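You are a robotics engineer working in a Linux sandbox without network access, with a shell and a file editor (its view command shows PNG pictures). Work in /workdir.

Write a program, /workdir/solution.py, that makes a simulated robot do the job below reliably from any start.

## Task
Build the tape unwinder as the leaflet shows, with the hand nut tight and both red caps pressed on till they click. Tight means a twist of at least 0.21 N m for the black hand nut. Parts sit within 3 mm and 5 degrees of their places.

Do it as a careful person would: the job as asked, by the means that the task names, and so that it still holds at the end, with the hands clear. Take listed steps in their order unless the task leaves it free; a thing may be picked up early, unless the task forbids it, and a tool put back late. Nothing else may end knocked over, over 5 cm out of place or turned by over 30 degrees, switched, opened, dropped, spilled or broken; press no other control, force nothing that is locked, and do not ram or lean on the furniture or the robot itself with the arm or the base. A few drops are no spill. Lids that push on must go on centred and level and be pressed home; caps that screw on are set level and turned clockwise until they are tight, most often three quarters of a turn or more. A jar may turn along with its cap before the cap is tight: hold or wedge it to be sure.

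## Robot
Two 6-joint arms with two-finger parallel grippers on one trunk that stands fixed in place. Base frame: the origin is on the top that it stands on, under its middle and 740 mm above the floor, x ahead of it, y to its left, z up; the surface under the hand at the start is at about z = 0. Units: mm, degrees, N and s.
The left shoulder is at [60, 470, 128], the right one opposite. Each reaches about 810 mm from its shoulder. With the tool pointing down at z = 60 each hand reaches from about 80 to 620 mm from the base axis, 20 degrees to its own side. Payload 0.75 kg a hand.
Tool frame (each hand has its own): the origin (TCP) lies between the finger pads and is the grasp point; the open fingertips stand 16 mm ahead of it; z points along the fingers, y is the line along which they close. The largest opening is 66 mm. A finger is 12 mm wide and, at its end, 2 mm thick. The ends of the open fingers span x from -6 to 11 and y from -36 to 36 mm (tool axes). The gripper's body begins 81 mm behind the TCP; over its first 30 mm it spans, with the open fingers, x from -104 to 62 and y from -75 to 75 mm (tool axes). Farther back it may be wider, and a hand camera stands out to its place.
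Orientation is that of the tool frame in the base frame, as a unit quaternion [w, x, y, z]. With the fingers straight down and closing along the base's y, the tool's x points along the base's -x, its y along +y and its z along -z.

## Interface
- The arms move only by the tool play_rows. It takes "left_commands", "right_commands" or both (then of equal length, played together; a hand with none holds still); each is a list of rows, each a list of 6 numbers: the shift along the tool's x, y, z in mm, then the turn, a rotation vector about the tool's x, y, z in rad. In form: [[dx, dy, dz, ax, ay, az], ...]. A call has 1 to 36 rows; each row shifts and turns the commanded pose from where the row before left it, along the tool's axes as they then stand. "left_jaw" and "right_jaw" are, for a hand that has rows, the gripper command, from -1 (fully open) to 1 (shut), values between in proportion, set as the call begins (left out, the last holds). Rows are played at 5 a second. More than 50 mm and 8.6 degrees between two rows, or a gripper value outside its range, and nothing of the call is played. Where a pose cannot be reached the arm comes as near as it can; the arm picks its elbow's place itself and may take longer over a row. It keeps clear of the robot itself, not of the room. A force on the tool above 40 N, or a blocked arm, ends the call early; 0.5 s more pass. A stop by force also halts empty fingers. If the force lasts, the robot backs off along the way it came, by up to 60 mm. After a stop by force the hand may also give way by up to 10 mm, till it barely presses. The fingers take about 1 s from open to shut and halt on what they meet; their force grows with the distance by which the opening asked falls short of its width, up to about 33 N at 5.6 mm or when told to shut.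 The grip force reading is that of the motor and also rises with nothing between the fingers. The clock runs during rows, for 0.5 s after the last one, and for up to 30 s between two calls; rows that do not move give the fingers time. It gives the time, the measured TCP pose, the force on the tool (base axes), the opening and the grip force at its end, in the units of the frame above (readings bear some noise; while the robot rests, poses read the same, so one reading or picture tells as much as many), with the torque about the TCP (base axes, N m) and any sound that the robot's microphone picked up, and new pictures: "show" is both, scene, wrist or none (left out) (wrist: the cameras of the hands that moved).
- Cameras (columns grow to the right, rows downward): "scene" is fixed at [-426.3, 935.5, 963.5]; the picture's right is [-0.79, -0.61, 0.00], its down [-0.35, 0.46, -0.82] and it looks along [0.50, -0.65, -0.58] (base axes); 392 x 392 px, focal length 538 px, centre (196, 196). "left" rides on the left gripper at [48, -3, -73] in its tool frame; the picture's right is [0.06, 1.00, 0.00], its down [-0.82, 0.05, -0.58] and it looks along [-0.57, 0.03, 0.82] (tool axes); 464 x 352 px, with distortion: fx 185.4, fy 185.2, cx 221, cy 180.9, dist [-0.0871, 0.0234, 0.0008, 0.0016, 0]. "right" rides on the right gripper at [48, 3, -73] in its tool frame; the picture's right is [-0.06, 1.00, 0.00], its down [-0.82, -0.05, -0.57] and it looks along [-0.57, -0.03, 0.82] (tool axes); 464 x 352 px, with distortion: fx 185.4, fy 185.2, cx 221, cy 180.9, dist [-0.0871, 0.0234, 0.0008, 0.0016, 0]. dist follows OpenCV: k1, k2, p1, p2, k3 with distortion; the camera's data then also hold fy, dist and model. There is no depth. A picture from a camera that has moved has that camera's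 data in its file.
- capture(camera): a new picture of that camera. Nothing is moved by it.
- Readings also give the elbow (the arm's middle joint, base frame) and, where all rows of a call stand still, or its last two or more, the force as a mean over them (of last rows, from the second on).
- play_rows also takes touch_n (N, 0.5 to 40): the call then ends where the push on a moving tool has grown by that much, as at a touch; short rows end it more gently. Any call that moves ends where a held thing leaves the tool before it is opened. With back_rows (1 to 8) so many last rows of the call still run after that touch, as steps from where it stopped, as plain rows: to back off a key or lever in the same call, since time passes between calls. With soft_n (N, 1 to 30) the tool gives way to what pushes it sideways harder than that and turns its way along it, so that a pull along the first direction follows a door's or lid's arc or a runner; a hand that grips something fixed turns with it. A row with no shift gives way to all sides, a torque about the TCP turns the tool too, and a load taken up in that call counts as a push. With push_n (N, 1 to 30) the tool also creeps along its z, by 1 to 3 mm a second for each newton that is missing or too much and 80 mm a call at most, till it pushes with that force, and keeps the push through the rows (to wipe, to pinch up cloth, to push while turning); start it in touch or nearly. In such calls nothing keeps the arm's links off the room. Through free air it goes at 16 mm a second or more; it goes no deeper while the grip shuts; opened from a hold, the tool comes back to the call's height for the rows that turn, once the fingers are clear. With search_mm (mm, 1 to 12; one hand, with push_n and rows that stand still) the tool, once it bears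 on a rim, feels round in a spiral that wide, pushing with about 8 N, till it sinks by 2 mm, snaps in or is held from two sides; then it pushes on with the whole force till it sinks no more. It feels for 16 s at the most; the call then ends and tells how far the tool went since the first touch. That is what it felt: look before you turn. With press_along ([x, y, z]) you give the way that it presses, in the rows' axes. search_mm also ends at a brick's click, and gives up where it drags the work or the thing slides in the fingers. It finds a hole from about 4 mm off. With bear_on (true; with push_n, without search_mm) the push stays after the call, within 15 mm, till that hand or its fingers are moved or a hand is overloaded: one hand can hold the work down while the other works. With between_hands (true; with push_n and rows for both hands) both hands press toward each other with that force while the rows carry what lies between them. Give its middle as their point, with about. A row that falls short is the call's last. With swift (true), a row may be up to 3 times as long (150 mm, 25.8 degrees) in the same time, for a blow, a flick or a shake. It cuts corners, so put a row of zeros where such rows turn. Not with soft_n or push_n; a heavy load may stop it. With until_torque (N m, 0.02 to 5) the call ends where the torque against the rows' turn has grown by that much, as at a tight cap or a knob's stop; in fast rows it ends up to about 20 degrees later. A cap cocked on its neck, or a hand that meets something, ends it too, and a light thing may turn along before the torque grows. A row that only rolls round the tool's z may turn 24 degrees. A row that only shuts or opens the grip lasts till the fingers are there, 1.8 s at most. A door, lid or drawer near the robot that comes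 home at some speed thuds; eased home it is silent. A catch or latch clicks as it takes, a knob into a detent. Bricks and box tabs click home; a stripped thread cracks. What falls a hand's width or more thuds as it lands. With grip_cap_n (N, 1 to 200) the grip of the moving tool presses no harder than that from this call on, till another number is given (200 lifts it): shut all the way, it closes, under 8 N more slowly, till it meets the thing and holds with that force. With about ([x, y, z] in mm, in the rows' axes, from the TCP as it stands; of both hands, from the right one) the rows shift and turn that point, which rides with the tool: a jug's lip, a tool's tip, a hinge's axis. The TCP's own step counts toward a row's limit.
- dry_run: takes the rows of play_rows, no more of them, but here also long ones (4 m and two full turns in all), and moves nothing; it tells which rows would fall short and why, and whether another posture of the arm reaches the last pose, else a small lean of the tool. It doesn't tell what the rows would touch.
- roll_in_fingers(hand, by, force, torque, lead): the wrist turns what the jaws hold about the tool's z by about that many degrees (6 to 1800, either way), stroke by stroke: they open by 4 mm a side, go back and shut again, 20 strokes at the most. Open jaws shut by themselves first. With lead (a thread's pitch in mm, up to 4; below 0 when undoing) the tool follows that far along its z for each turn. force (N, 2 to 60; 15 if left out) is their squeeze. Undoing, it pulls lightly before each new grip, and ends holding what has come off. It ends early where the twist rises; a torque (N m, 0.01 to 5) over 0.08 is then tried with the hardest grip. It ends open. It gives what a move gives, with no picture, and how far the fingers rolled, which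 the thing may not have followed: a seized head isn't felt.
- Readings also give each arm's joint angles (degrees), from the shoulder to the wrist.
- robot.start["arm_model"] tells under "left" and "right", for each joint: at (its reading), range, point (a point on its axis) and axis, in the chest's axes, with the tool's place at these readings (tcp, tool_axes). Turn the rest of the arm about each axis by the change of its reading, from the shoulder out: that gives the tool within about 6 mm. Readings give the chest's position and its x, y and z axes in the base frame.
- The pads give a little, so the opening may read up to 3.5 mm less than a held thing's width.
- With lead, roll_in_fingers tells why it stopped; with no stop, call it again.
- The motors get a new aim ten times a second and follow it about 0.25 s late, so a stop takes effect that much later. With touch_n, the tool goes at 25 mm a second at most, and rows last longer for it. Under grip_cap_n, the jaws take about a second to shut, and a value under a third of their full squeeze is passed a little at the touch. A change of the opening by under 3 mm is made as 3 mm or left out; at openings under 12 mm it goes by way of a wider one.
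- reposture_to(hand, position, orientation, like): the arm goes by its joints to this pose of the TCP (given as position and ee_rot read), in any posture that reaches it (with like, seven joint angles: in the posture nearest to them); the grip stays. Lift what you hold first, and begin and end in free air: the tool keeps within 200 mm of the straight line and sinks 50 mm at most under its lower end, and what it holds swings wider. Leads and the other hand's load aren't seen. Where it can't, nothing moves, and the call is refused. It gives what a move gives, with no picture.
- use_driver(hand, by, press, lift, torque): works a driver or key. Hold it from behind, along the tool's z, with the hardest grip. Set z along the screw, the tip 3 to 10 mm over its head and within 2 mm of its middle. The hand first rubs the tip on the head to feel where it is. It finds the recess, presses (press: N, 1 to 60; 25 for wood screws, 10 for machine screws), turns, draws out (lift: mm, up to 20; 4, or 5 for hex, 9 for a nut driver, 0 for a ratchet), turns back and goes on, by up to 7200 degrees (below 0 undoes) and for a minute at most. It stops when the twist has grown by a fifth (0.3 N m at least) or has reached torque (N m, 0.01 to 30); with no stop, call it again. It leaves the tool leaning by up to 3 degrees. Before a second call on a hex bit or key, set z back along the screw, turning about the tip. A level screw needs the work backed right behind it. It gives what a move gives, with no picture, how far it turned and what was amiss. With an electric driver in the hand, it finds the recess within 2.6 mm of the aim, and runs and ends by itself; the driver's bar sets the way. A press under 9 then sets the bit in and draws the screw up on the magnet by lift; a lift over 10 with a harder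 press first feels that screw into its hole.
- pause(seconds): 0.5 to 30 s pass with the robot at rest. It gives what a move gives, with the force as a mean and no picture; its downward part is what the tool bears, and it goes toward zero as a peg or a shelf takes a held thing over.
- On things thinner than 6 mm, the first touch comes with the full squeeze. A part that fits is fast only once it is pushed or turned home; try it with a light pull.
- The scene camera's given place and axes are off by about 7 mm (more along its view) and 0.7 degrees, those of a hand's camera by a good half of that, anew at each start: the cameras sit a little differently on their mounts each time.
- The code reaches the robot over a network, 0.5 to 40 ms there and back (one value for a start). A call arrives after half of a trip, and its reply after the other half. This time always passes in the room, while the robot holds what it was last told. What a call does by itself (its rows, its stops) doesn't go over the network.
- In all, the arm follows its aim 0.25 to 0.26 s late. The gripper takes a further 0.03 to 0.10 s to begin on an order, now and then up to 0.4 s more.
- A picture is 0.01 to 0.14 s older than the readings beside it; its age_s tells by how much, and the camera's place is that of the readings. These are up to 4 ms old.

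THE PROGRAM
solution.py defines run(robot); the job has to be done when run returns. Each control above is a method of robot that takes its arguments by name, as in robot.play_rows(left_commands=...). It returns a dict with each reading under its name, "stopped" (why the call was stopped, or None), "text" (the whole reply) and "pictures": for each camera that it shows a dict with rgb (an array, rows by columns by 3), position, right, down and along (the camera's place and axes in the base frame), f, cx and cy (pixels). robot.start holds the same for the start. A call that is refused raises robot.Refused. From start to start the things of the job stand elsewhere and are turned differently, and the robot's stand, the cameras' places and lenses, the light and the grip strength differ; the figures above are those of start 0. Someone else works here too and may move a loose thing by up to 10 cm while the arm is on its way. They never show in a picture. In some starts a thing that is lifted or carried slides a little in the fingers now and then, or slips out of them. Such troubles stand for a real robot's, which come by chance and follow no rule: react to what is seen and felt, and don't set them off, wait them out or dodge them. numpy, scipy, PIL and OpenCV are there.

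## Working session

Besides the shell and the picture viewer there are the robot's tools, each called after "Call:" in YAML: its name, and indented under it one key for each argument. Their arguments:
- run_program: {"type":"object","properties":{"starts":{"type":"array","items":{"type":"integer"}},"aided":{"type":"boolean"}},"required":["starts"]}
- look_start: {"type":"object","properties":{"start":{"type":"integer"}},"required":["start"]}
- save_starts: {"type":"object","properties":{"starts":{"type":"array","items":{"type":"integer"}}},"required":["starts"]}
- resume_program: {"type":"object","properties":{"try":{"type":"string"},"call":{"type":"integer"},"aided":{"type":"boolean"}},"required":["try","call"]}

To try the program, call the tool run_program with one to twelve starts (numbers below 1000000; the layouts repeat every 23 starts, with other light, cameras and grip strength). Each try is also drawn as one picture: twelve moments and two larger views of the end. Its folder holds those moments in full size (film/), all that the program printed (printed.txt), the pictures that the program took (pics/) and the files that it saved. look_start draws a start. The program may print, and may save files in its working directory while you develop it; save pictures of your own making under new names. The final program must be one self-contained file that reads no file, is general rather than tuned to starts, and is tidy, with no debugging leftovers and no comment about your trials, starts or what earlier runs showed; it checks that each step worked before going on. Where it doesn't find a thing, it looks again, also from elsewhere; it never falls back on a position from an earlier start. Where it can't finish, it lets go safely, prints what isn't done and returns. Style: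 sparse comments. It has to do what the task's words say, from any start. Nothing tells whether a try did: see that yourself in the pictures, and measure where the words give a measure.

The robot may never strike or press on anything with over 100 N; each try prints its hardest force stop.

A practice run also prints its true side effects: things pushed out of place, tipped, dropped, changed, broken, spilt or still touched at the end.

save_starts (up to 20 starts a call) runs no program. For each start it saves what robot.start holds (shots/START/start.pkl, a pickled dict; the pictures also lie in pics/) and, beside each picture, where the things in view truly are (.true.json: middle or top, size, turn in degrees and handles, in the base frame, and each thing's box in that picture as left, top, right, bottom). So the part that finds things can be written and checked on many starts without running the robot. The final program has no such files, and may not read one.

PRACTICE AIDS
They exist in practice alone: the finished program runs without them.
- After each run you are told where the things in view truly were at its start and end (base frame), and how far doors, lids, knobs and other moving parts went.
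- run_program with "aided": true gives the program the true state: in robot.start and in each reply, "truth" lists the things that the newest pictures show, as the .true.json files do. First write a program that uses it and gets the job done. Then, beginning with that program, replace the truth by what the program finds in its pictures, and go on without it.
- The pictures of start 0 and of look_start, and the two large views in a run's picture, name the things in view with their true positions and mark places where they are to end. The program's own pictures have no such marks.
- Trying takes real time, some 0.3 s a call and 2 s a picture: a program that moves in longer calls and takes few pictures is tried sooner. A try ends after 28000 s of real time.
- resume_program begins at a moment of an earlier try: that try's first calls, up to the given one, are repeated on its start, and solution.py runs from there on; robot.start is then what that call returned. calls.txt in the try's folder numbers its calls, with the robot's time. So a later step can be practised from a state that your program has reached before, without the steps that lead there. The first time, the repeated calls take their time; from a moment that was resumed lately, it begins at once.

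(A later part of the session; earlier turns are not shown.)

```bash
cd /workdir; ls; ls src dev; wc -l src/*.py; cat src/h_job.py
```

```text
__pycache__
dev
pics
runs
shots
solution.py
src
start0
dev:
an.py
arm0.py
brief.py
build.sh
cal0.py
calls.py
common.py
dims.py
drops.py
dv.py
e1.py
e2.py
e3.py
e4.py
e5.py
e6.py
e7.py
e8.py
endsheet.py
final_022.py
fing.py
hooks.py
kin.py
lib0.py
log0.py
mont.py
par.sh
plot.py
rbuild.sh
resume.py
say.py
seq.py
sfm.py
sub.py
t_bal.py
t_cal.py
t_cap.py
t_close.py
t_find.py
t_insp.py
t_plan.py
t_seek.py
t_stiff.py
vm.py

src:
a_geom.py
b_view.py
c_calib.py
d_shape.py
da_parts.py
e_arm.py
f_find.py
g_plan.py
h_job.py
  158 src/a_geom.py
  119 src/b_view.py
  217 src/c_calib.py
  172 src/d_shape.py
   50 src/da_parts.py
  155 src/e_arm.py
  307 src/f_find.py
  149 src/g_plan.py
  366 src/h_job.py
 1693 total


@dataclass
class Step:
    kind: Kind
    pin: Turned
    seat: float  # the height of its foot when it is home
    rest: float  # and when it is merely put on

    @property
    def top(self):
        return self.pin.foot[2] + self.pin.height

    @property
    def slack(self):
        """Half the least height above its rest at which it can be caught on an edge."""
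        return 2.5 if self.kind.shape.radius > 30 else 4


STEPS = [Step(CORK, SPINDLE, 16, 16), Step(BLUE, SPINDLE, 28, 28), Step(ROLL, SPINDLE, 32, 32),
         Step(BLACK, SPINDLE, 57, 57), Step(SPACER, SPINDLE, 82, 82), Step(NUT, SPINDLE, 94, 101.5),
         *(Step(ROLLER, post, 16, 16) for post in POSTS), *(Step(CAP, post, 48.5, 50) for post in POSTS)]

# Stations for the hand cameras: radius, azimuth, height, yaw, pitch, roll.
CALIBRATING = [(330, 20, 210, 25, 25, 0), (440, 45, 190, -45, 20, 12), (300, 65, 230, -50, 30, -15),
               (400, 68, 170, -25, 10, 15), (450, 20, 180, 50, 15, -10), (230, 35, 170, 0, 15, 10)]
SURVEYING = [(350, -7, 200, -18, -10, 0), (215, -12, 200, -40, -8, 0), (200, 8, 200, 0, -8, 0),
             (210, 42, 200, 0, -10, 0), (210, 92, 200, -10, -8, 0), (350, 80, 200, -15, -10, 0),
             (350, 45, 200, 15, -10, 0), (340, 15, 200, -10, -10, 0), (470, -5, 200, 0, -5, 0),
             (460, 28, 200, -15, -5, 0), (470, 52, 200, 10, -5, 0), (540, 60, 200, 0, 12, 0)]
PARKING = (260, 0, 260)
TIGHT = 0.21


class Job:
    def __init__(self, robot):
        self.arms = [Arm(robot, side) for side in ("left", "right")]
        self.steps, self.bench, self.surveys, self.up_to_date = list(STEPS), None, 0, False

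    def nearest_arm(self, point):
        return min(self.arms, key=lambda arm: norm(arm.kin.shoulder - point))

    def go(self, arm, goal, **options):
        for other in self.arms:
            if other is not arm:
                self.park(other)
        return self.travel(arm, goal, **options)

    def travel(self, arm, goal, **options):
        """Goes up, across and down to the goal, no higher than it takes."""
        arm.parked, arm.aim = False, arm.q
        relief = self.bench.relief(floor=40) if self.bench else Relief([])
        points = [finger_points(arm.width), finger_points(options.get("opening", arm.width)), BODY]
        if arm.held:
            points.append(arm.held.p + arm.held.shapes[0].outline(np.zeros(3), 6)[0] @ arm.held.R.T)
        points = np.vstack(points)
        for height, radius in ((0, np.inf), (100, np.inf), (140, np.inf), (180, np.inf), (180, 400), (230, 400)):
            up, over = arm.raised(arm.aim, height, radius), arm.raised(goal, height, radius)
            path = arm.sweep(up, over)
            if all(relief.clearance(p + points @ R.T, 20) > 12 for p, R in map(arm.kin.pose, [up] + path)):
                break
        if up is not arm.aim:
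            path = arm.sweep(arm.aim, up, pace=25) + [up] + path
        if over is not goal:
            path += [over] + arm.sweep(over, goal, pace=25)
        view = arm.play(path, **options)
        if norm(arm.pose[0] - arm.kin.pose(goal)[0]) > 35:
            arm.tried.append(arm.kin.pose(goal))
            raise Trouble(f"the {arm.side} arm was held up on its way")
        return view

    def park(self, arm):
        if not arm.parked:
            self.travel(arm, arm.station(*PARKING))
            arm.parked = True

    def survey(self):
        """Looks the whole bench over, each time from somewhat different places."""
        stations = np.array(SURVEYING if self.bench else CALIBRATING + SURVEYING, float)
        stations += np.array([(0, 0, 0, 0, 0, 0), (-20, -8, 0, 25, 0, 0), (-10, 5, 10, -25, 0, 0)])[self.surveys % 3]
        self.surveys += 1
        views, replies = [], []
        for arm in self.arms:
            for station in stations:
                views.append(self.go(arm, arm.station(*station), opening=66, look=True))
                replies.append(arm.reply)
        if self.bench:
            self.bench.find_base(views)
        else:
            calibration = Calibration([arm.sight for arm in self.arms], replies)
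            self.bench, views = Bench(calibration), calibration.views
        self.bench.take_stock([step.kind for step in self.steps], views)
        self.up_to_date = True

    def look_at(self, part, angles):
        arm, relief = self.nearest_arm(part.p), Relief([part], self.bench.relief().height)
        poses = [viewing_pose(arm, part.middle, swing, pitch, relief) for swing, pitch in angles]
        poses = [q for q in poses if q is not None]
        if poses and abs(poses[-1][5] - arm.q[5]) < abs(poses[0][5] - arm.q[5]):
            poses.reverse()
        return [self.go(arm, q, opening=66, look=True) for q in poses]

    def locate(self, kind, near):
        """Looks closely at a part of this kind, following it if it has been moved; returns it with the views."""
        for attempt in range(4):
            guess = min((part for part in self.bench.loose if part.kind is kind),
                        key=lambda part: norm(part.p - near), default=None)
            if guess is None:
                break
            views = self.look_at(guess, np.add([(-65, 0), (0, 15), (65, 0)], (15 * (attempt % 2), 0)))
            self.bench.loose.remove(guess)
            self.bench.search([kind], views, norm((GRID - guess.middle)[..., :2]) < 150, [guess.middle * [1, 1, 0]])
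            there = [part for part in self.bench.loose if part.kind is kind and norm(part.middle - guess.middle) < 20]
            if not there:
                self.bench.doubts.append(guess.middle)
            elif attempt or there[0].score(views, [self.bench.base]) > 0.38:
                return there[0], views
        self.up_to_date = False
        raise Trouble(f"the {kind.name} was not found")

    def pick(self, move, views):
        arm, part, kind, (p, R) = move.arm, move.part, move.hold.kind, move.pose
        way = unit(R[:, 1] * R[2, 1] - UP)
        self.bench.doubts.append(part.middle)
        self.go(arm, arm.kin.solve(p - 34 * way, R), opening=kind.opening)
        arm.settle(p - 20 * way, R, 1.0, way, PAD)
        close, others = [arm.look()], [self.bench.base]
        score, seen = best_match([part], close, lattice(1.0, 8, 8, 0), (1, 1, 0.3, 0.01, 0.01, 0.01), others)
        if score < part.score(close, others) + 0.03 and norm(seen.middle - part.middle) > 2:
            seen = part
        if score < 0.5 * part.score(views, others) or norm(seen.middle - part.middle) > 3:
            raise Trouble(f"the {kind.name} has been moved")
        arm.tried.append(move.pose)
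        if arm.lower(PAD, p + R @ PAD, way) > 4:
            raise Trouble(f"the fingers did not get round the {kind.name}")
        arm.play([], rest=5, opening=0)
        if abs(arm.width - kind.grip_width) > 4:
            arm.open(min(66, max(kind.opening, arm.width + 10)))
            raise Trouble(f"the {kind.name} was not gripped")
        arm.held = kind.at(seen.p, seen.R).relative(*arm.pose)
        arm.held.p[1] += move.hold.middle[1] - arm.held.middle[1]
        self.bench.loose = [other for other in self.bench.loose if norm(other.middle - part.middle) > 1]
        if self.feel_out(arm, arm.shift(UP * 30, pace=6, look=True)) < 0.2:
            raise Trouble(f"the {kind.name} does not sit in the fingers as it should")

    def feel_out(self, arm, view):
        """Finds how the part sits in the fingers, where it may have slid; returns the score of that."""
        seen_by_tool = copy.copy(view)
        seen_by_tool.p, seen_by_tool.R = arm.sight.mount
        views, others = [seen_by_tool], [self.bench.base.relative(*view.tool)]
        held = arm.held.fitted(views, (0.8, 0.4, 0.6, 0.015, 0.02, 0.015), others)
        starts = [held.moved(np.r_[0, 0, 0, 0, tilt, 0]) for tilt in rad(np.arange(-24, 25, 4))]
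        score, slid = best_match(starts, views, lattice(1.0, 7, 0, 8), (2, 0.4, 2, 0.03, 0.1, 0.03), others, keep=4)
        arm.held = slid if score > max(held.score(views, others) + 0.06, 0.3) else held
        return arm.held.score(views, others)

    def bring(self, arm, goal, rise):
        """Carries the held part to above its goal; returns the tool's axes there."""
        for leeway in (5, 1):
            cost, p, R = best_pose(arm, goal, arm.held, arm.held.kind.release, self.bench.relief(), rise, leeway)
            if cost < np.inf:
                break
        else:
            raise Trouble(f"the {goal.kind.name} is not held so that it can be put there")
        arm.tried.append((p, R))
        self.go(arm, arm.raised(arm.kin.solve(p + UP * rise, R), p[2] + rise + 12, np.inf))
        return R

    def release(self, arm, clear_height):
        arm.relax()
        arm.open(arm.held.kind.release)
        arm.lift(SHUT_TIPS, clear_height)

    def set_down(self, arm, goal):
        R = self.bring(arm, goal, 35)
        self.feel_out(arm, arm.look())
        R = frame_along(goal.axis) @ frame_along(R @ arm.held.axis).T @ R if goal.axis[2] > 0.5 else R
        arm.settle(goal.middle + UP * 12 - R @ arm.held.middle, R, 2.0, tries=3)
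        arm.lower(arm.held.middle, goal.middle - UP * 1.5)
        self.release(arm, goal.middle[2] + 40)
        self.bench.loose.append(goal)

    def align(self, arm, step, R):
        """Holds the part upright just over its pin."""
        for attempt in range(4):
            view = arm.look()
            self.feel_out(arm, view)
            if not self.bench.track_base([view], [arm.held.carried(*view.tool)]):
                self.up_to_date = False
                raise Trouble("the base has been moved")
            part, target = arm.held.carried(*arm.pose), self.bench.on_pin(step.pin, step.top + 4)
            if attempt and norm((part.p - target)[:2]) < 0.7 and angle_between(part.axis, UP) < 2.5:
                return
            R = frame_along(R @ arm.held.axis).T @ R
            arm.settle(target - R @ arm.held.p, R, 0.4, point=arm.held.p)

    def put_on(self, arm, step):
        goal = step.kind.at(self.bench.on_pin(step.pin, step.rest), np.eye(3))
        R = self.bring(arm, goal, step.top + 10 - step.rest)
        for _ in range(4):
            self.align(arm, step, R)
            gap = arm.lower(arm.held.p, self.bench.on_pin(step.pin, step.rest))
            for _ in range(2):
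                if gap > step.slack:
                    arm.seek()
                    self.feel_out(arm, arm.look())
                    gap = arm.where(arm.held.p)[2] - step.rest
            if gap < 4:
                return self.release(arm, max(step.top, step.rest + step.kind.shape.height) + 15)
            arm.relax()
            arm.lift(arm.held.p, step.top + 10)
        raise Trouble(f"the {step.kind.name} does not go on")

    def inspect(self, step):
        """The part as it sits on its pin; None if it is not there."""
        kind, bench = step.kind, self.bench
        expected = kind.at(bench.on_pin(step.pin, step.rest), np.eye(3))
        views = self.look_at(expected, [(-55, 10), (55, 10)])
        if not bench.track_base(views, [expected]):
            self.up_to_date = False
            raise Trouble("the base has been moved")
        base = bench.base.fitted(views, (0.1, 0.1, 2, 1e-4, 1e-4, 1e-4), [expected], (2.5, 2, 2, 1.5, 1.5))
        heights = np.arange(step.seat, step.top + 4, 5) + base.p[2]
        starts = [kind.at(bench.on_pin(step.pin, height), np.eye(3)) for height in heights]
        score, part = best_match(starts, views, lattice(0.8, 0.8, 0.8, 2.4), (1, 1, 2, 0.03, 0.03, 0.01), [base], 3)
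        if kind is NUT:
            score, part = or_inverted(score, part, heights[0], views, [base])
        return part.at(part.p - UP * base.p[2], part.R) if score - part.shows_through(views, base) > 0.18 else None

    def over_pin(self, step, point, height, opening, tolerance):
        """Holds a point of the empty, upright tool over a pin; returns the arm."""
        target = self.bench.on_pin(step.pin, height)
        arm = self.nearest_arm(target)
        R = tool_frame(heading(target - arm.kin.shoulder))
        q = arm.kin.solve(target + UP * 10 - R @ point, R)
        if q is None:
            raise Trouble(f"the {step.kind.name} is out of reach")
        self.go(arm, q, opening=opening)
        arm.settle(target - R @ point, R, tolerance, point=point)
        return arm

    def tighten(self, step, nut):
        """Runs the nut down stroke by stroke, then twists it until the wrist feels it tight."""
        tips, height = UP * 17, nut.p[2] + 4
        arm = self.over_pin(step, tips, nut.p[2] + 24, 44, 0.6)
        arm.lower(tips, self.bench.on_pin(step.pin, height))
        idle = []
        try:
            for _ in range(16):
                arm.roll(-150 - np.degrees(arm.kin.spin * arm.q[5]))
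                idle.append(arm.twist)
                miss = self.bench.on_pin(step.pin, height) - arm.where(tips)
                if norm(miss) > 6:
                    raise Trouble("the hand has strayed from the hand nut")
                if norm(miss) > 1.5:
                    arm.shift(0.8 * miss, pace=2)
                arm.play([], rest=3, opening=0, grip_cap_n=12)
                if abs(arm.width - NUT.grip_width) > 4:
                    raise Trouble("the hand nut was not gripped")
                arm.roll(300, until_torque=0.1)
                if arm.reply["stopped"] and self.twist_tight(arm, np.clip(-np.mean(idle), 0.02, 0.05)):
                    return True
                arm.open(42)
                height = max(step.seat + 4, height - 1)
            return False
        finally:
            arm.play([], rest=3, opening=44, grip_cap_n=200)
            arm.lift(tips, step.top + 25)

    @staticmethod
    def twist_tight(arm, friction):
        """Aims well above the twist asked for; settles for a smaller margin as the fingers go on slipping."""
        arm.play([], rest=3, opening=0, grip_cap_n=200)
        start, twists = arm.pose[0], []
        while np.degrees(arm.kin.spin * arm.q[5]) < 155 and norm(arm.pose[0] - start) < 5 and len(twists) < 70:
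            arm.roll(5)
            twists.append(arm.twist - friction)
            margin = max(0.025, 0.11 - 0.005 * np.sum(np.array(twists) > 0.15))
            if np.convolve(twists, np.ones(3) / 3).max() > TIGHT + margin:
                return True
        return False

    def press(self, step, cap):
        """Presses the cap with the shut fingertips, harder each time, until it clicks."""
        top = cap.p[2] + CAP.shape.height
        arm = self.over_pin(step, SHUT_TIPS, top + 6, 0, 0.7)
        arm.lower(SHUT_TIPS, self.bench.on_pin(step.pin, top))
        for force in (12, 18, 24, 30):
            arm.play([], rest=8, push_n=force)
            if self.clicked():
                break
        arm.lift(SHUT_TIPS, top + 25)
        return self.clicked()

    def clicked(self):
        return any(max(arm.heard.rfind("snap"), arm.heard.rfind("click")) > arm.heard.rfind("pop") for arm in self.arms)

    def let_go(self):
        """Sets down whatever a hand still holds."""
        for arm in self.arms:
            if arm.held:
                kind, here = arm.held.kind, arm.pose[0]
                spots = free_spots(self.bench, self.bench.relief(), kind.shape.radius,
                                   lambda spots: norm(spots - here) + norm(spots - arm.kin.shoulder) * 1.2, 6)
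                upright = [kind.at(spot, np.eye(3)) for spot in spots]
                lying = [goal for spot in spots[:3] for goal in lying_poses(kind, spot, arm)]
                for goal in upright + lying + [goal.flipped() for goal in upright]:
                    if arm.held:
                        with suppress(Trouble):
                            self.set_down(arm, goal)
            if arm.held:
                arm.lower(arm.held.middle, arm.where(arm.held.middle) * [1, 1, 0])
                self.release(arm, 150)

    def fit(self, step):
        """Goes on looking and acting until the part is seen to be home and, where it has to be, fast."""
        kind, handled, fast, dropped = step.kind, False, False, None
        reason = f"the {kind.name} is not home and fast"
        fasten = {NUT: self.tighten, CAP: self.press}.get(kind)
        for arm in self.arms:
            arm.heard, arm.tried = "", []
        for attempt in range(16):
            try:
                if not self.up_to_date or attempt % 7 == 6:
                    self.survey()
                part = self.inspect(step) if handled else None
                off = None if part is None else part.p - self.bench.on_pin(step.pin, step.seat)
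                on = part is not None and norm(off[:2]) < 2 and angle_between(part.axis, UP) < 4
                if on and -4 < off[2] < 2.6 and (fast or not fasten):
                    foot = np.r_[step.pin.foot[:2], step.seat]
                    self.bench.base.shapes.append(Turned(kind.shape.profile, kind.shape.bore, foot, kind.shape.blind))
                    return
                if on and fasten and part.p[2] < step.rest + 4:
                    fast = fasten(step, part)
                    continue
                seat = kind.at(self.bench.on_pin(step.pin, step.rest), np.eye(3))
                if dropped and not part:
                    below = np.r_[dropped.p[:2], self.bench.relief().height[cells(dropped.p)]]
                    self.bench.loose.append(kind.at(below, np.eye(3)))
                near, dropped = (dropped or seat).p, None
                part, views = (part, []) if part else self.locate(kind, near)
                move = plan_fitting(self.arms, self.bench, part, seat, step.top + 10 - step.rest)
                self.pick(move, views)
                fast = False
                if move.goal is seat:
                    handled = True
                    self.put_on(move.arm, step)
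                else:
                    self.set_down(move.arm, move.goal)
            except Trouble as trouble:
                reason, dropped = str(trouble), trouble.dropped or dropped
                self.let_go()
        raise Trouble(reason)


def run(robot):
    job = Job(robot)
    try:
        while job.steps:
            job.fit(job.steps[0])
            job.steps.pop(0)
    except (Trouble, np.linalg.LinAlgError) as trouble:
        print(f"Stopped: {trouble}. Not done:", ", ".join(step.kind.name for step in job.steps))
    for action in (job.let_go, *(partial(job.park, arm) for arm in job.arms)):
        with suppress(Trouble):
            action()
```

```bash
cd /workdir; ls runs | tail -15; wc -l runs/023_*/log.txt; cat src/e_arm.py; cat dev/build.sh; cat dev/hooks.py
```

```text
021_start142
021_start143
021_start144
022_start145
022_start146
022_start147
022_start148
022_start149
022_start150
022_start151
022_start152
022_start153
022_start154
023_start149
023_start153
  198 runs/023_start149/log.txt
  205 runs/023_start153/log.txt
  403 total


class Arm:
    """One arm. `q` are its true joint angles; `aim` is what it is taken to have been told."""
    BREAK_AWAY = rad([0.7, 1.6, 1.6, 1.2, 1.2, 1.2])

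    def __init__(self, robot, side):
        self.robot, self.side = robot, side
        self.sight = Sight(robot.start, side)
        self.kin = self.sight.kin
        self.held, self.heard, self.parked, self.tried = None, "", False, []
        self.note(robot.start)
        self.aim = self.q

    def note(self, reply):
        self.reply, self.width = reply, reply[self.side + "_grip_width"]
        self.force = np.array(reply.get(self.side + "_mean force", reply[self.side + "_wrist_force"]))
        self.heard += str(reply.get("heard") or "")
        axes = Rotation.from_quat(np.roll(reply[self.side + "_ee_rot"], -1)).as_matrix()
        self.twist = -axes[:, 2] @ reply[self.side + "_moment"]
        self.read = self.sight.finer_joints(reply, reply[self.side + "_position"], axes)

    @property
    def q(self):
        return self.read + self.sight.offsets

    @property
    def pose(self):
        return self.kin.pose(self.q)

    def where(self, point):
        p, R = self.pose
        return p + R @ point

    def play(self, path, rest=2, opening=None, look=False, **options):
        """Plays one row for each set of joint angles, then rests; returns a view if asked to look."""
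        poses = [self.kin.pose(q - self.sight.offsets) for q in [self.aim] + path]
        rows = [np.r_[(p1 - p0) @ R0, turn_vector(R0.T @ R1)].tolist() for (p0, R0), (p1, R1) in zip(poses, poses[1:])]
        rows += [[0.0] * 6] * rest
        if opening is not None:
            options[self.side + "_jaw"] = float(np.clip(1 - opening / 33, -1, 1))
        for at in range(0, len(rows), 36):
            show = "wrist" if look and at + 36 >= len(rows) else "none"
            try:
                self.note(self.robot.play_rows(**{self.side + "_commands": rows[at:at + 36]}, show=show, **options))
            except self.robot.Refused as refusal:
                raise Trouble(f"a move was refused: {refusal}") from refusal
            if self.reply["stopped"]:
                break
        if self.reply["stopped"] or "push_n" in options:
            self.aim = self.q
        elif path:
            self.aim = path[-1]
        if self.held and self.width < self.held.kind.grip_width - 6:
            part, self.held = self.held.carried(*self.pose), None
            raise Trouble(f"the {part.kind.name} slipped out of the fingers", part)
        if look:
            return self.sight.view(self.reply) if self.side in self.reply["pictures"] else self.look()

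    def look(self):
        return self.play([], rest=1, look=True)

    def sweep(self, q0, q1, pace=35.0):
        for count in itertools.count(1):
            path = self.kin.sweep(q0, q1, count)
            poses = [self.kin.pose(q) for q in [q0] + path]
            if all(norm(p1 - p0) < pace and norm(turn_vector(R0.T @ R1)) < rad(7.5)
                   for (p0, R0), (p1, R1) in zip(poses, poses[1:])):
                return path

    def line(self, q, shift, pace=4.0):
        p, R = self.kin.pose(q)
        count = int(np.ceil(norm(shift) / pace))
        path = [self.kin.solve(p + shift * (i + 1) / count, R) for i in range(count)]
        return list(itertools.takewhile(lambda step: step is not None, path))

    def shift(self, shift, pace=4.0, **options):
        return self.play(self.line(self.aim, shift, pace), **options)

    def open(self, opening):
        self.held = None
        self.play([], rest=3, opening=opening)

    def roll(self, degrees, **options):
        count = int(np.ceil(abs(degrees) / 23))
        self.play([self.aim + [0, 0, 0, 0, 0, self.kin.spin * rad(degrees) * (i + 1) / count] for i in range(count)],
                  **options)

    def station(self, radius, azimuth, height, yaw=0, pitch=0, roll=0):
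        """Joint angles for a place round the shoulder; angles count toward the other arm."""
        inward = -np.sign(self.kin.shoulder[1])
        p = self.kin.shoulder * [1, 1, 0] + rot_z(inward * rad(azimuth)) @ [radius, 0, height]
        return self.kin.solve(p, tool_frame(inward * rad(azimuth + yaw), rad(pitch), rad(roll)))

    def raised(self, q, height, radius):
        """Much the same pose, but at least so high, and drawn in to the radius or as far as it takes."""
        p, R = self.kin.pose(q)
        outward = (p - self.kin.shoulder) * [1, 1, 0]
        if p[2] >= height and norm(outward) <= radius:
            return q
        for back in max(0, norm(outward) - radius) + np.arange(0, 200, 5):
            higher = self.kin.solve(np.r_[p[:2], max(p[2], height)] - unit(outward) * back, R)
            if higher is not None and higher[2] - self.kin.crank > rad(20):
                higher[4] = min(higher[4], self.kin.wrist_bend)
                return higher
        return q

    def settle(self, p, R, tolerance, way=-UP, point=np.zeros(3), tries=12):
        """Comes in along `way` until a point of the tool rests on its line; joint friction needs a run-up."""
        goal = self.kin.solve(p, R)
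        back = self.kin.solve(p - 10 * way, R)
        if goal is None or back is None:
            raise Trouble("a place is out of reach")
        run_up = np.where(back >= goal, 1, -1) * np.maximum(np.abs(back - goal), self.BREAK_AWAY)
        run_up[1] -= max(0, 8 - self.kin.pose(goal + run_up)[0][2] + p[2]) / norm((p - self.kin.shoulder)[:2])
        for attempt in range(tries):
            self.aim = self.q
            end = self.aim + (goal - self.aim) * (1 if attempt < 2 else 0.6)
            self.play(self.sweep(self.aim, end + run_up) + [end + run_up * t for t in (1, 1, 0.8, 0.6, 0.4, 0.2, 0)])
            miss = self.where(point) - p - R @ point
            if (norm(np.cross(miss, way)) < tolerance * (1 + 0.06 * attempt) and abs(miss @ way) < 2.5
                    and norm(turn_vector(self.pose[1] @ R.T)) < rad(1.2)):
                return
            if self.reply["stopped"] or (attempt >= 2 and norm(np.cross(miss, way)) > 3 and norm(self.force) > 12):
                self.tried.append((p, R))
                raise Trouble(f"something is in the {self.side} hand's way")

    def lower(self, point, target, way=-UP):
        """Takes a point of the tool along `way` to the target, or until it bears on something; returns the gap left."""
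        expected = np.inf
        for _ in range(30):
            miss = target - self.where(point)
            gap, push = miss @ way, -self.force @ way
            lead = (self.kin.pose(self.aim)[0] - self.pose[0]) @ way
            if gap < 0.7 or push > 22 or (push > 12 and gap > expected) or lead > 24:
                break
            step, aside = min(8, gap + 0.6), miss - gap * way
            self.shift(way * step + unit(aside) * np.clip(0.7 * (norm(aside) - 0.4), 0, 3), pace=2, rest=3)
            expected = gap - step / 4
        return gap

    def seek(self):
        """Feels round for the pin with the held part, and pushes it down as far as it goes."""
        self.play([], rest=3, push_n=8, search_mm=3, press_along=(-UP @ self.pose[1]).tolist())

    def relax(self):
        """A stop at a touch takes the strain off the joints, so that the hand does not spring aside as it opens."""
        self.shift(-UP * 8, pace=1, rest=1, touch_n=1.5)

    def lift(self, point, height):
        """Goes straight up until a point of the tool is about so high."""
        for _ in range(4):
            short = height - self.where(point)[2]
            if short > 3:
                self.shift(UP * (short + 4), pace=7)
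cd /workdir; if [ "$1" = final ]; then cat src/*.py > solution.py; else cat src/*.py dev/hooks.py "$@" > solution.py; fi; python3 -m py_compile solution.py && python3 -m pyflakes solution.py 2>/dev/null | head; wc -l solution.py


# ---- development only ----
import pickle, time, traceback, functools, os
np.set_printoptions(precision=2, suppress=True, linewidth=220)
LOG = open('log.txt', 'w'); DEV = type('D', (), dict(n=0, t=0, pics=0, depth=0, truth=[], job=None, t0=time.time()))
def say(*a): print(f'{DEV.n:4d}', ' ' * DEV.depth, *a, file=LOG, flush=True)
class Logged:
    def __init__(s, r):
        s.r = r; s.start = r.start; s.Refused = r.Refused; s.f = open('log.pkl', 'wb'); s.put('start', {}, r.start)
    def put(s, n, k, d):
        pickle.dump((n, k, d), s.f); s.f.flush()
    def __getattr__(s, n):
        f = getattr(s.r, n)
        def g(**k):
            try: d = f(**k)
            except s.Refused as e: say('REFUSED', e); raise
            DEV.n += 1; DEV.t = d['time']; s.put(n, k, d)
            if d.get('pictures') and 'truth' in d: DEV.truth = d['truth']
            if d.get('stopped') and 'torque grew' not in d['stopped'] and 'as much as was asked' not in d['stopped']: say('STOPPED', d['stopped'])
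            if d.get('heard'): say('HEARD', d['heard'])
            return d
        return g
TRUE = {CORK: 'cork brake ring', BLUE: 'blue flange', ROLL: 'film roll', BLACK: 'black flange', SPACER: 'spacer collar', NUT: 'black hand nut', ROLLER: 'guide roller', CAP: 'post cap'}
def true_of(kind): return [(t['centre'], t['tilt']) for t in DEV.truth if t['name'] == TRUE[next(k for k in TRUE if k.name == kind.name)]] or ''
def snap(v, things, name, at=None):
    im = cv2.resize(v.rgb, None, fx=3, fy=3, interpolation=cv2.INTER_CUBIC)
    for t in things:
        for u in v.project(t.outline(v, [o for o in things if o is not t])[0]): cv2.circle(im, tuple(((u * 3 + 1) * 16).astype(int)), 14, (255, 0, 255), -1, cv2.LINE_AA, 4)
    cv2.imwrite(f'v{DEV.n:03d}_{name}.jpg', im[::-1, ::-1, ::-1])
def brief(t): return 'None' if t is None else f'{t.middle} tilt {angle_between(t.axis, UP):.1f}'
def hook(cls, name, before=None, after=None):
    f = getattr(cls, name); static = isinstance(cls.__dict__[name], staticmethod)
    @functools.wraps(f)
    def g(*a, **k):
        c = before(*a, **k) if before else None
        DEV.depth += 1
        try: r = f(*a, **k)
        except Trouble as e:
            if not getattr(e, 'said', 0): say('TROUBLE in', name, e); e.said = 1
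            raise
        finally: DEV.depth -= 1
        if after: after(c, r, *a, **k)
        return r
    setattr(cls, name, staticmethod(g) if static else g)
def keep(j, step):
    say('=====', step.kind.name, f't={DEV.t:.0f} real={time.time() - DEV.t0:.0f} cpu={time.process_time():.0f}')
    if j.bench:
        b = j.bench
        pickle.dump(dict(left=len(j.steps), top=b.top, clutter=b.clutter, cloud=b.cloud, base=(b.base.p, b.base.R), boards=[(x.p, x.R) for x in b.boards], loose=[(x.kind.name, x.p, x.R) for x in b.loose],
                         arms=[(a.sight.offsets, a.sight.mount, a.sight.stated_mount, (a.parked, a.kin.stand, a.kin.shoulder)) for a in j.arms], model={k: a.robot.start[k] for k in ('arm_model',) for a in j.arms}), open(f'state{DEV.n:03d}.pkl', 'wb'))
hook(Job, 'fit', keep)
hook(Job, 'survey', None, lambda c, r, j: say('survey: base', j.bench.base.p, f'{np.degrees(heading(j.bench.base.R[:, 0])):.1f} boards {len(j.bench.boards)};', '; '.join(f'{p.kind.name} {p.middle.round().astype(int)} {angle_between(p.axis, UP):.0f}' for p in j.bench.loose)))
def a_search(c, r, b, kinds, views, *x):
    say('search', ' '.join(f"{p.kind.name.split()[-1] if len(kinds) > 1 else ''}{'*' if p in b.loose else ''}{s:.2f}" for s, p in r), *([brief(p) for s, p in r if p in b.loose] + [true_of(kinds[0])] if len(kinds) == 1 else []))
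    if len(views) < 5 and views: snap(views[1], [p for s, p in r if p in b.loose], 'see')
hook(Bench, 'search', None, a_search)
hook(Job, 'pick', lambda j, m, v: say('pick', m.arm.side, f'cost {m.cost:.1f} hold pitch {angle_between(m.hold.axis, -UP):.0f} tool tilt {angle_between(m.pose[1][:, 2], -UP):.0f}', 'hold', m.hold.p, 'goal', m.goal.p), lambda c, r, j, m, v: say('width', m.arm.width))
def a_feel(c, r, j, arm, view):
    h = arm.held; w = h.carried(*view.tool)
    say('hold', h.p, h.axis, 'moved', h.p - c.p, f'{angle_between(h.axis, c.axis):.1f} score {c.carried(*view.tool).score([view], [j.bench.base]):.2f}>{w.score([view], [j.bench.base]):.2f}', true_of(h.kind)); snap(view, [w, j.bench.base], 'held')
hook(Job, 'feel_out', lambda j, arm, v: arm.held, a_feel)
hook(Bench, 'track_base', lambda b, v, o=(): b.base, lambda c, r, b, v, o=(): say('base', r, (b.base.p - c.p)[:2], f'{np.degrees(heading((c.R.T @ b.base.R)[:, 0])):.2f} score {b.base.score(v, o):.2f} n {len(b.base.evidence(v, o))}'))
hook(Arm, 'settle', lambda a, *x, **k: DEV.n, lambda c, r, a, p, R, tol, way=-UP, point=np.zeros(3), **k: say('settle', DEV.n - c, 'miss', a.where(point) - p - R @ point, f'{np.degrees(norm(turn_vector(a.pose[1] @ R.T))):.1f}'))
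TRACE = []
def a_shift(c, r, a, *x, **k): TRACE.append((a.pose, a.force))
hook(Arm, 'shift', None, a_shift)
hook(Arm, 'lower', lambda *a, **k: TRACE.clear(), lambda c, r, a, point, target, way=-UP: say(f'lower gap {r:.1f}:', ' '.join('{2:.0f}({0:.1f},{1:.1f})f{3:.0f}'.format(*(p + R @ point - target), -f @ way) for (p, R), f in TRACE)))
hook(Arm, 'seek', None, lambda c, r, a: say('SEEK', a.reply.get(f'the {a.side} tool went since the first touch'), a.force))
hook(Arm, 'roll', None, lambda c, r, a, d, **k: say(f'roll {d:.0f} q {np.degrees(a.q[5]):.0f} M {a.twist} w {a.width} at', a.pose[0] - DEV.job.bench.on_pin(SPINDLE, 0), 'stop' if a.reply['stopped'] else ''))
def a_look(c, r, j, *a): DEV.views = r
hook(Job, 'look_at', None, a_look)
def a_insp(c, r, j, step):
    b = j.bench; say('inspect', None if r is None else (r.p - b.on_pin(step.pin, step.seat), f'tilt {angle_between(r.axis, UP):.1f} score {r.score(DEV.views, [b.base]):.2f}'), true_of(step.kind))
    for i, v in enumerate(DEV.views): snap(v, [b.base] + ([r] if r else []), f'insp{i}')
hook(Job, 'inspect', None, a_insp)
for name in ('tighten', 'press', 'set_down', 'put_on', 'locate', 'travel', 'align', 'bring'): hook(Job, name, None, (lambda name: lambda c, r, *a, **k: say(name, '->', r) if name in ('tighten', 'press', 'set_down') else None)(name))
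_init = Job.__init__
def init(j, robot): _init(j, robot); DEV.job = j
Job.__init__ = init
_run = run
def run(robot):
    try: _run(Logged(robot))
    except Exception: say(traceback.format_exc()); raise
    say('END', f't={DEV.t:.0f} real={time.time() - DEV.t0:.0f} cpu={time.process_time():.0f} left', len(DEV.job.steps))
```

```bash
cd /workdir; cat dev/seq.py; ls runs/022_start149/pics | wc -l; python3 dev/seq.py 022_start149 40 700
```

```text
import sys,glob,json,cv2,numpy as np
r='/workdir/runs/'+sys.argv[1]; a,b=int(sys.argv[2]),int(sys.argv[3]); ims=[]
for f in sorted(glob.glob(r+'/pics/*.png')):
    n=int(f.split('/')[-1][:3])
    if a<=n<=b:
        im=cv2.resize(np.ascontiguousarray(cv2.imread(f)[::-1,::-1][40:330,70:410]),(170,145),interpolation=cv2.INTER_AREA)
        im=(255*(im/255.)**0.75).astype(np.uint8); cv2.putText(im,f.split('/')[-1][:5],(3,14),0,0.5,(0,255,255),1); ims.append(im)
while len(ims)%10: ims.append(0*ims[0])
cv2.imwrite('/tmp/m.png',np.vstack([np.hstack(ims[i:i+10]) for i in range(0,len(ims),10)]))
292
```

View /tmp/m.png

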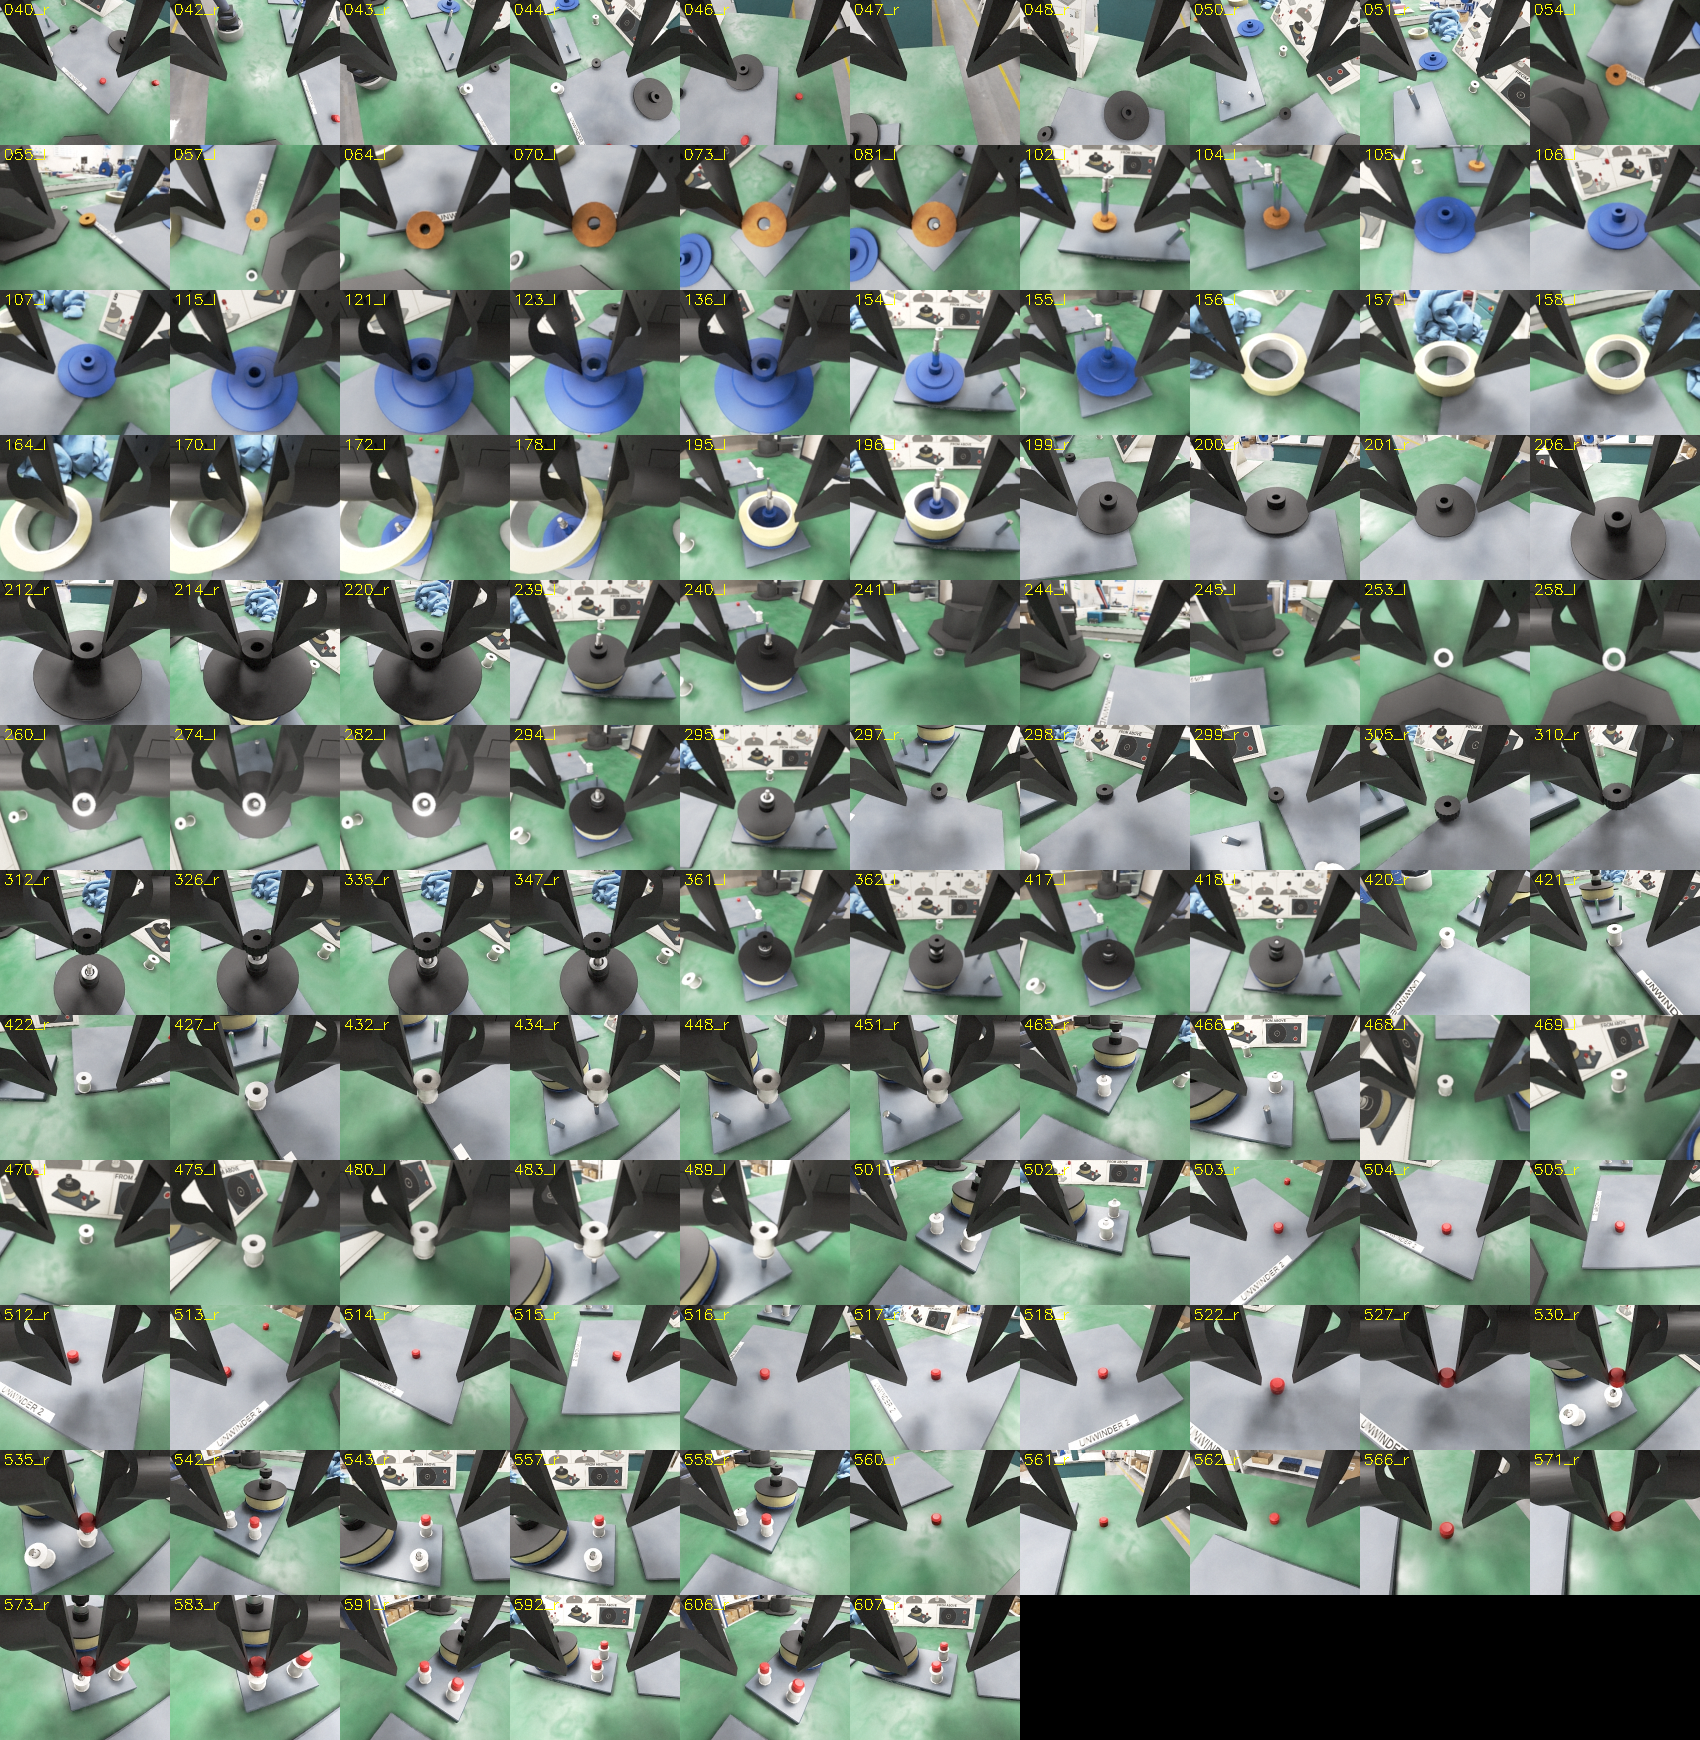

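```bash
cd /workdir; grep -nE "TROUBLE|STOPPED|HEARD|=====|END|tighten|press|SEEK" runs/023_start149/log.txt runs/023_start153/log.txt | cut -c1-170; grep -n "roll " runs/023_start153/log.txt | cut -c1-150
```

```text
runs/023_start149/log.txt:1:   0  ===== cork ring t=0 real=0 cpu=1
runs/023_start149/log.txt:19:  81  ===== blue flange t=223 real=275 cpu=28
runs/023_start149/log.txt:34: 117  ===== film roll t=310 real=393 cpu=37
runs/023_start149/log.txt:49: 162  ===== black flange t=418 real=538 cpu=43
runs/023_start149/log.txt:63: 197     STOPPED stopped in row 3 (right hand): it sank and bears again, or is held from two sides; the commanded pose is now the measured on
runs/023_start149/log.txt:64: 197    SEEK [-0.4, -0.4, -26.4] [0.85 1.06 8.32]
runs/023_start149/log.txt:68: 205  ===== spacer collar t=548 real=709 cpu=66
runs/023_start149/log.txt:83: 235  ===== hand nut t=641 real=817 cpu=74
runs/023_start149/log.txt:123: 327   tighten -> True
runs/023_start149/log.txt:126: 329  ===== guide roller t=873 real=1179 cpu=83
runs/023_start149/log.txt:141: 364  ===== guide roller t=957 real=1297 cpu=90
runs/023_start149/log.txt:156: 405  ===== red cap t=1063 real=1433 cpu=97
runs/023_start149/log.txt:173: 447    HEARD snap
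runs/023_start149/log.txt:174: 450   press -> True
runs/023_start149/log.txt:177: 452  ===== red cap t=1176 real=1591 cpu=104
runs/023_start149/log.txt:194: 493    HEARD snap
runs/023_start149/log.txt:195: 495   press -> True
runs/023_start149/log.txt:198: 498  END t=1293 real=1753 cpu=112 left 0
runs/023_start153/log.txt:1:   0  ===== cork ring t=0 real=0 cpu=1
runs/023_start153/log.txt:8:  45    TROUBLE in pick the cork ring has been moved
runs/023_start153/log.txt:24:  83  ===== blue flange t=250 real=322 cpu=59
runs/023_start153/log.txt:39: 117  ===== film roll t=330 real=431 cpu=68
runs/023_start153/log.txt:54: 152  ===== black flange t=414 real=535 cpu=73
runs/023_start153/log.txt:67: 176     STOPPED stopped in row 3 (right hand): it sank and bears again, or is held from two sides; the commanded pose is now the measured on
runs/023_start153/log.txt:68: 176    SEEK [-0.7, -3.3, -34.6] [1.3  2.18 8.4 ]
runs/023_start153/log.txt:72: 184  ===== spacer collar t=510 real=674 cpu=83
runs/023_start153/log.txt:87: 213  ===== hand nut t=581 real=750 cpu=89
runs/023_start153/log.txt:127: 295   tighten -> True
runs/023_start153/log.txt:130: 297  ===== guide roller t=792 real=1103 cpu=98
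runs/023_start153/log.txt:145: 328  ===== guide roller t=865 real=1209 cpu=104
runs/023_start153/log.txt:160: 359  ===== red cap t=964 real=1353 cpu=128
runs/023_start153/log.txt:180: 402    HEARD snap
runs/023_start153/log.txt:181: 404   press -> True
runs/023_start153/log.txt:184: 406  ===== red cap t=1085 real=1516 cpu=137
runs/023_start153/log.txt:201: 438    HEARD snap
runs/023_start153/log.txt:202: 440   press -> True
runs/023_start153/log.txt:205: 443  END t=1181 real=1641 cpu=145 left 0
4:  38   survey: base [300.76  65.87  -0.  ] -84.5 boards 2; blue flange [396 279  21] 0; black flange [ 324 -386   16] 8; film roll [373 489  23] 0; 
39: 117  ===== film roll t=330 real=431 cpu=68
104: 249    roll -151 q 150 M 0.007498933188093681 w 44.0 at [ -0.91  -0.31 120.93] 
105: 252    roll 300 q -149 M 0.04071760173893733 w 28.6 at [ -0.69   0.01 120.32] 
106: 254    roll -300 q 150 M -0.004763174996750618 w 41.6 at [ -0.77   0.5  120.26] 
107: 257    roll 300 q -150 M 0.10549001921957718 w 28.6 at [ -1.27   0.03 121.3 ] 
108: 259    roll -300 q 150 M 0.03295663488727073 w 41.6 at [ -0.49  -0.58 121.31] 
109: 261    roll 300 q -150 M 0.06156826859802504 w 28.6 at [ -0.57  -0.29 120.84] 
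110: 263    roll -300 q 150 M -0.011192956155868041 w 41.6 at [ -0.18  -0.18 121.33] 
111: 265    roll 300 q -149 M 0.03568662742909939 w 28.6 at [ -0.65   0.01 120.95] 
112: 267    roll -300 q 150 M -0.01332301533502501 w 41.6 at [ -0.45  -0.   121.17] 
113: 270    roll 300 q -150 M 0.05395340464513445 w 28.6 at [ -0.57  -0.39 120.04] 
114: 272    roll -300 q 149 M -0.004857870750870372 w 41.6 at [ -0.07  -0.4  120.15] 
115: 275    roll 300 q -150 M 0.07389651404349339 w 28.6 at [  0.01  -0.49 119.14] 
116: 277    roll -300 q 150 M 0.0033182007017403363 w 41.6 at [ -0.18   0.02 119.13] 
117: 280    roll 300 q -150 M 0.056000596018476574 w 28.6 at [ -0.48  -0.18 118.02] 
118: 282    roll -300 q 150 M -0.01958490550950502 w 41.6 at [ -0.09  -0.39 118.03] 
119: 284    roll 300 q 67 M -0.10828584568012316 w 28.6 at [ -0.88  -0.15 117.8 ] stop
120: 286    roll 5 q 64 M 0.12880918203724953 w 28.1 at [ -0.89  -0.16 117.8 ] 
121: 287    roll 5 q 59 M 0.20834155918059558 w 28.1 at [ -0.89  -0.15 117.79] 
122: 288    roll 5 q 54 M 0.23439574776757793 w 28.1 at [ -0.89  -0.15 117.78] 
123: 289    roll 5 q 49 M 0.25555375709144396 w 28.1 at [ -0.89  -0.15 117.78] 
124: 290    roll 5 q 44 M 0.31219488714942467 w 28.1 at [ -1.08  -0.04 117.98] 
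125: 291    roll 5 q 40 M 0.3576342364322505 w 28.1 at [ -1.38   0.06 117.98] 
126: 292    roll 5 q 35 M 0.3685120572908853 w 28.1 at [ -1.76   0.36 118.08] 
```

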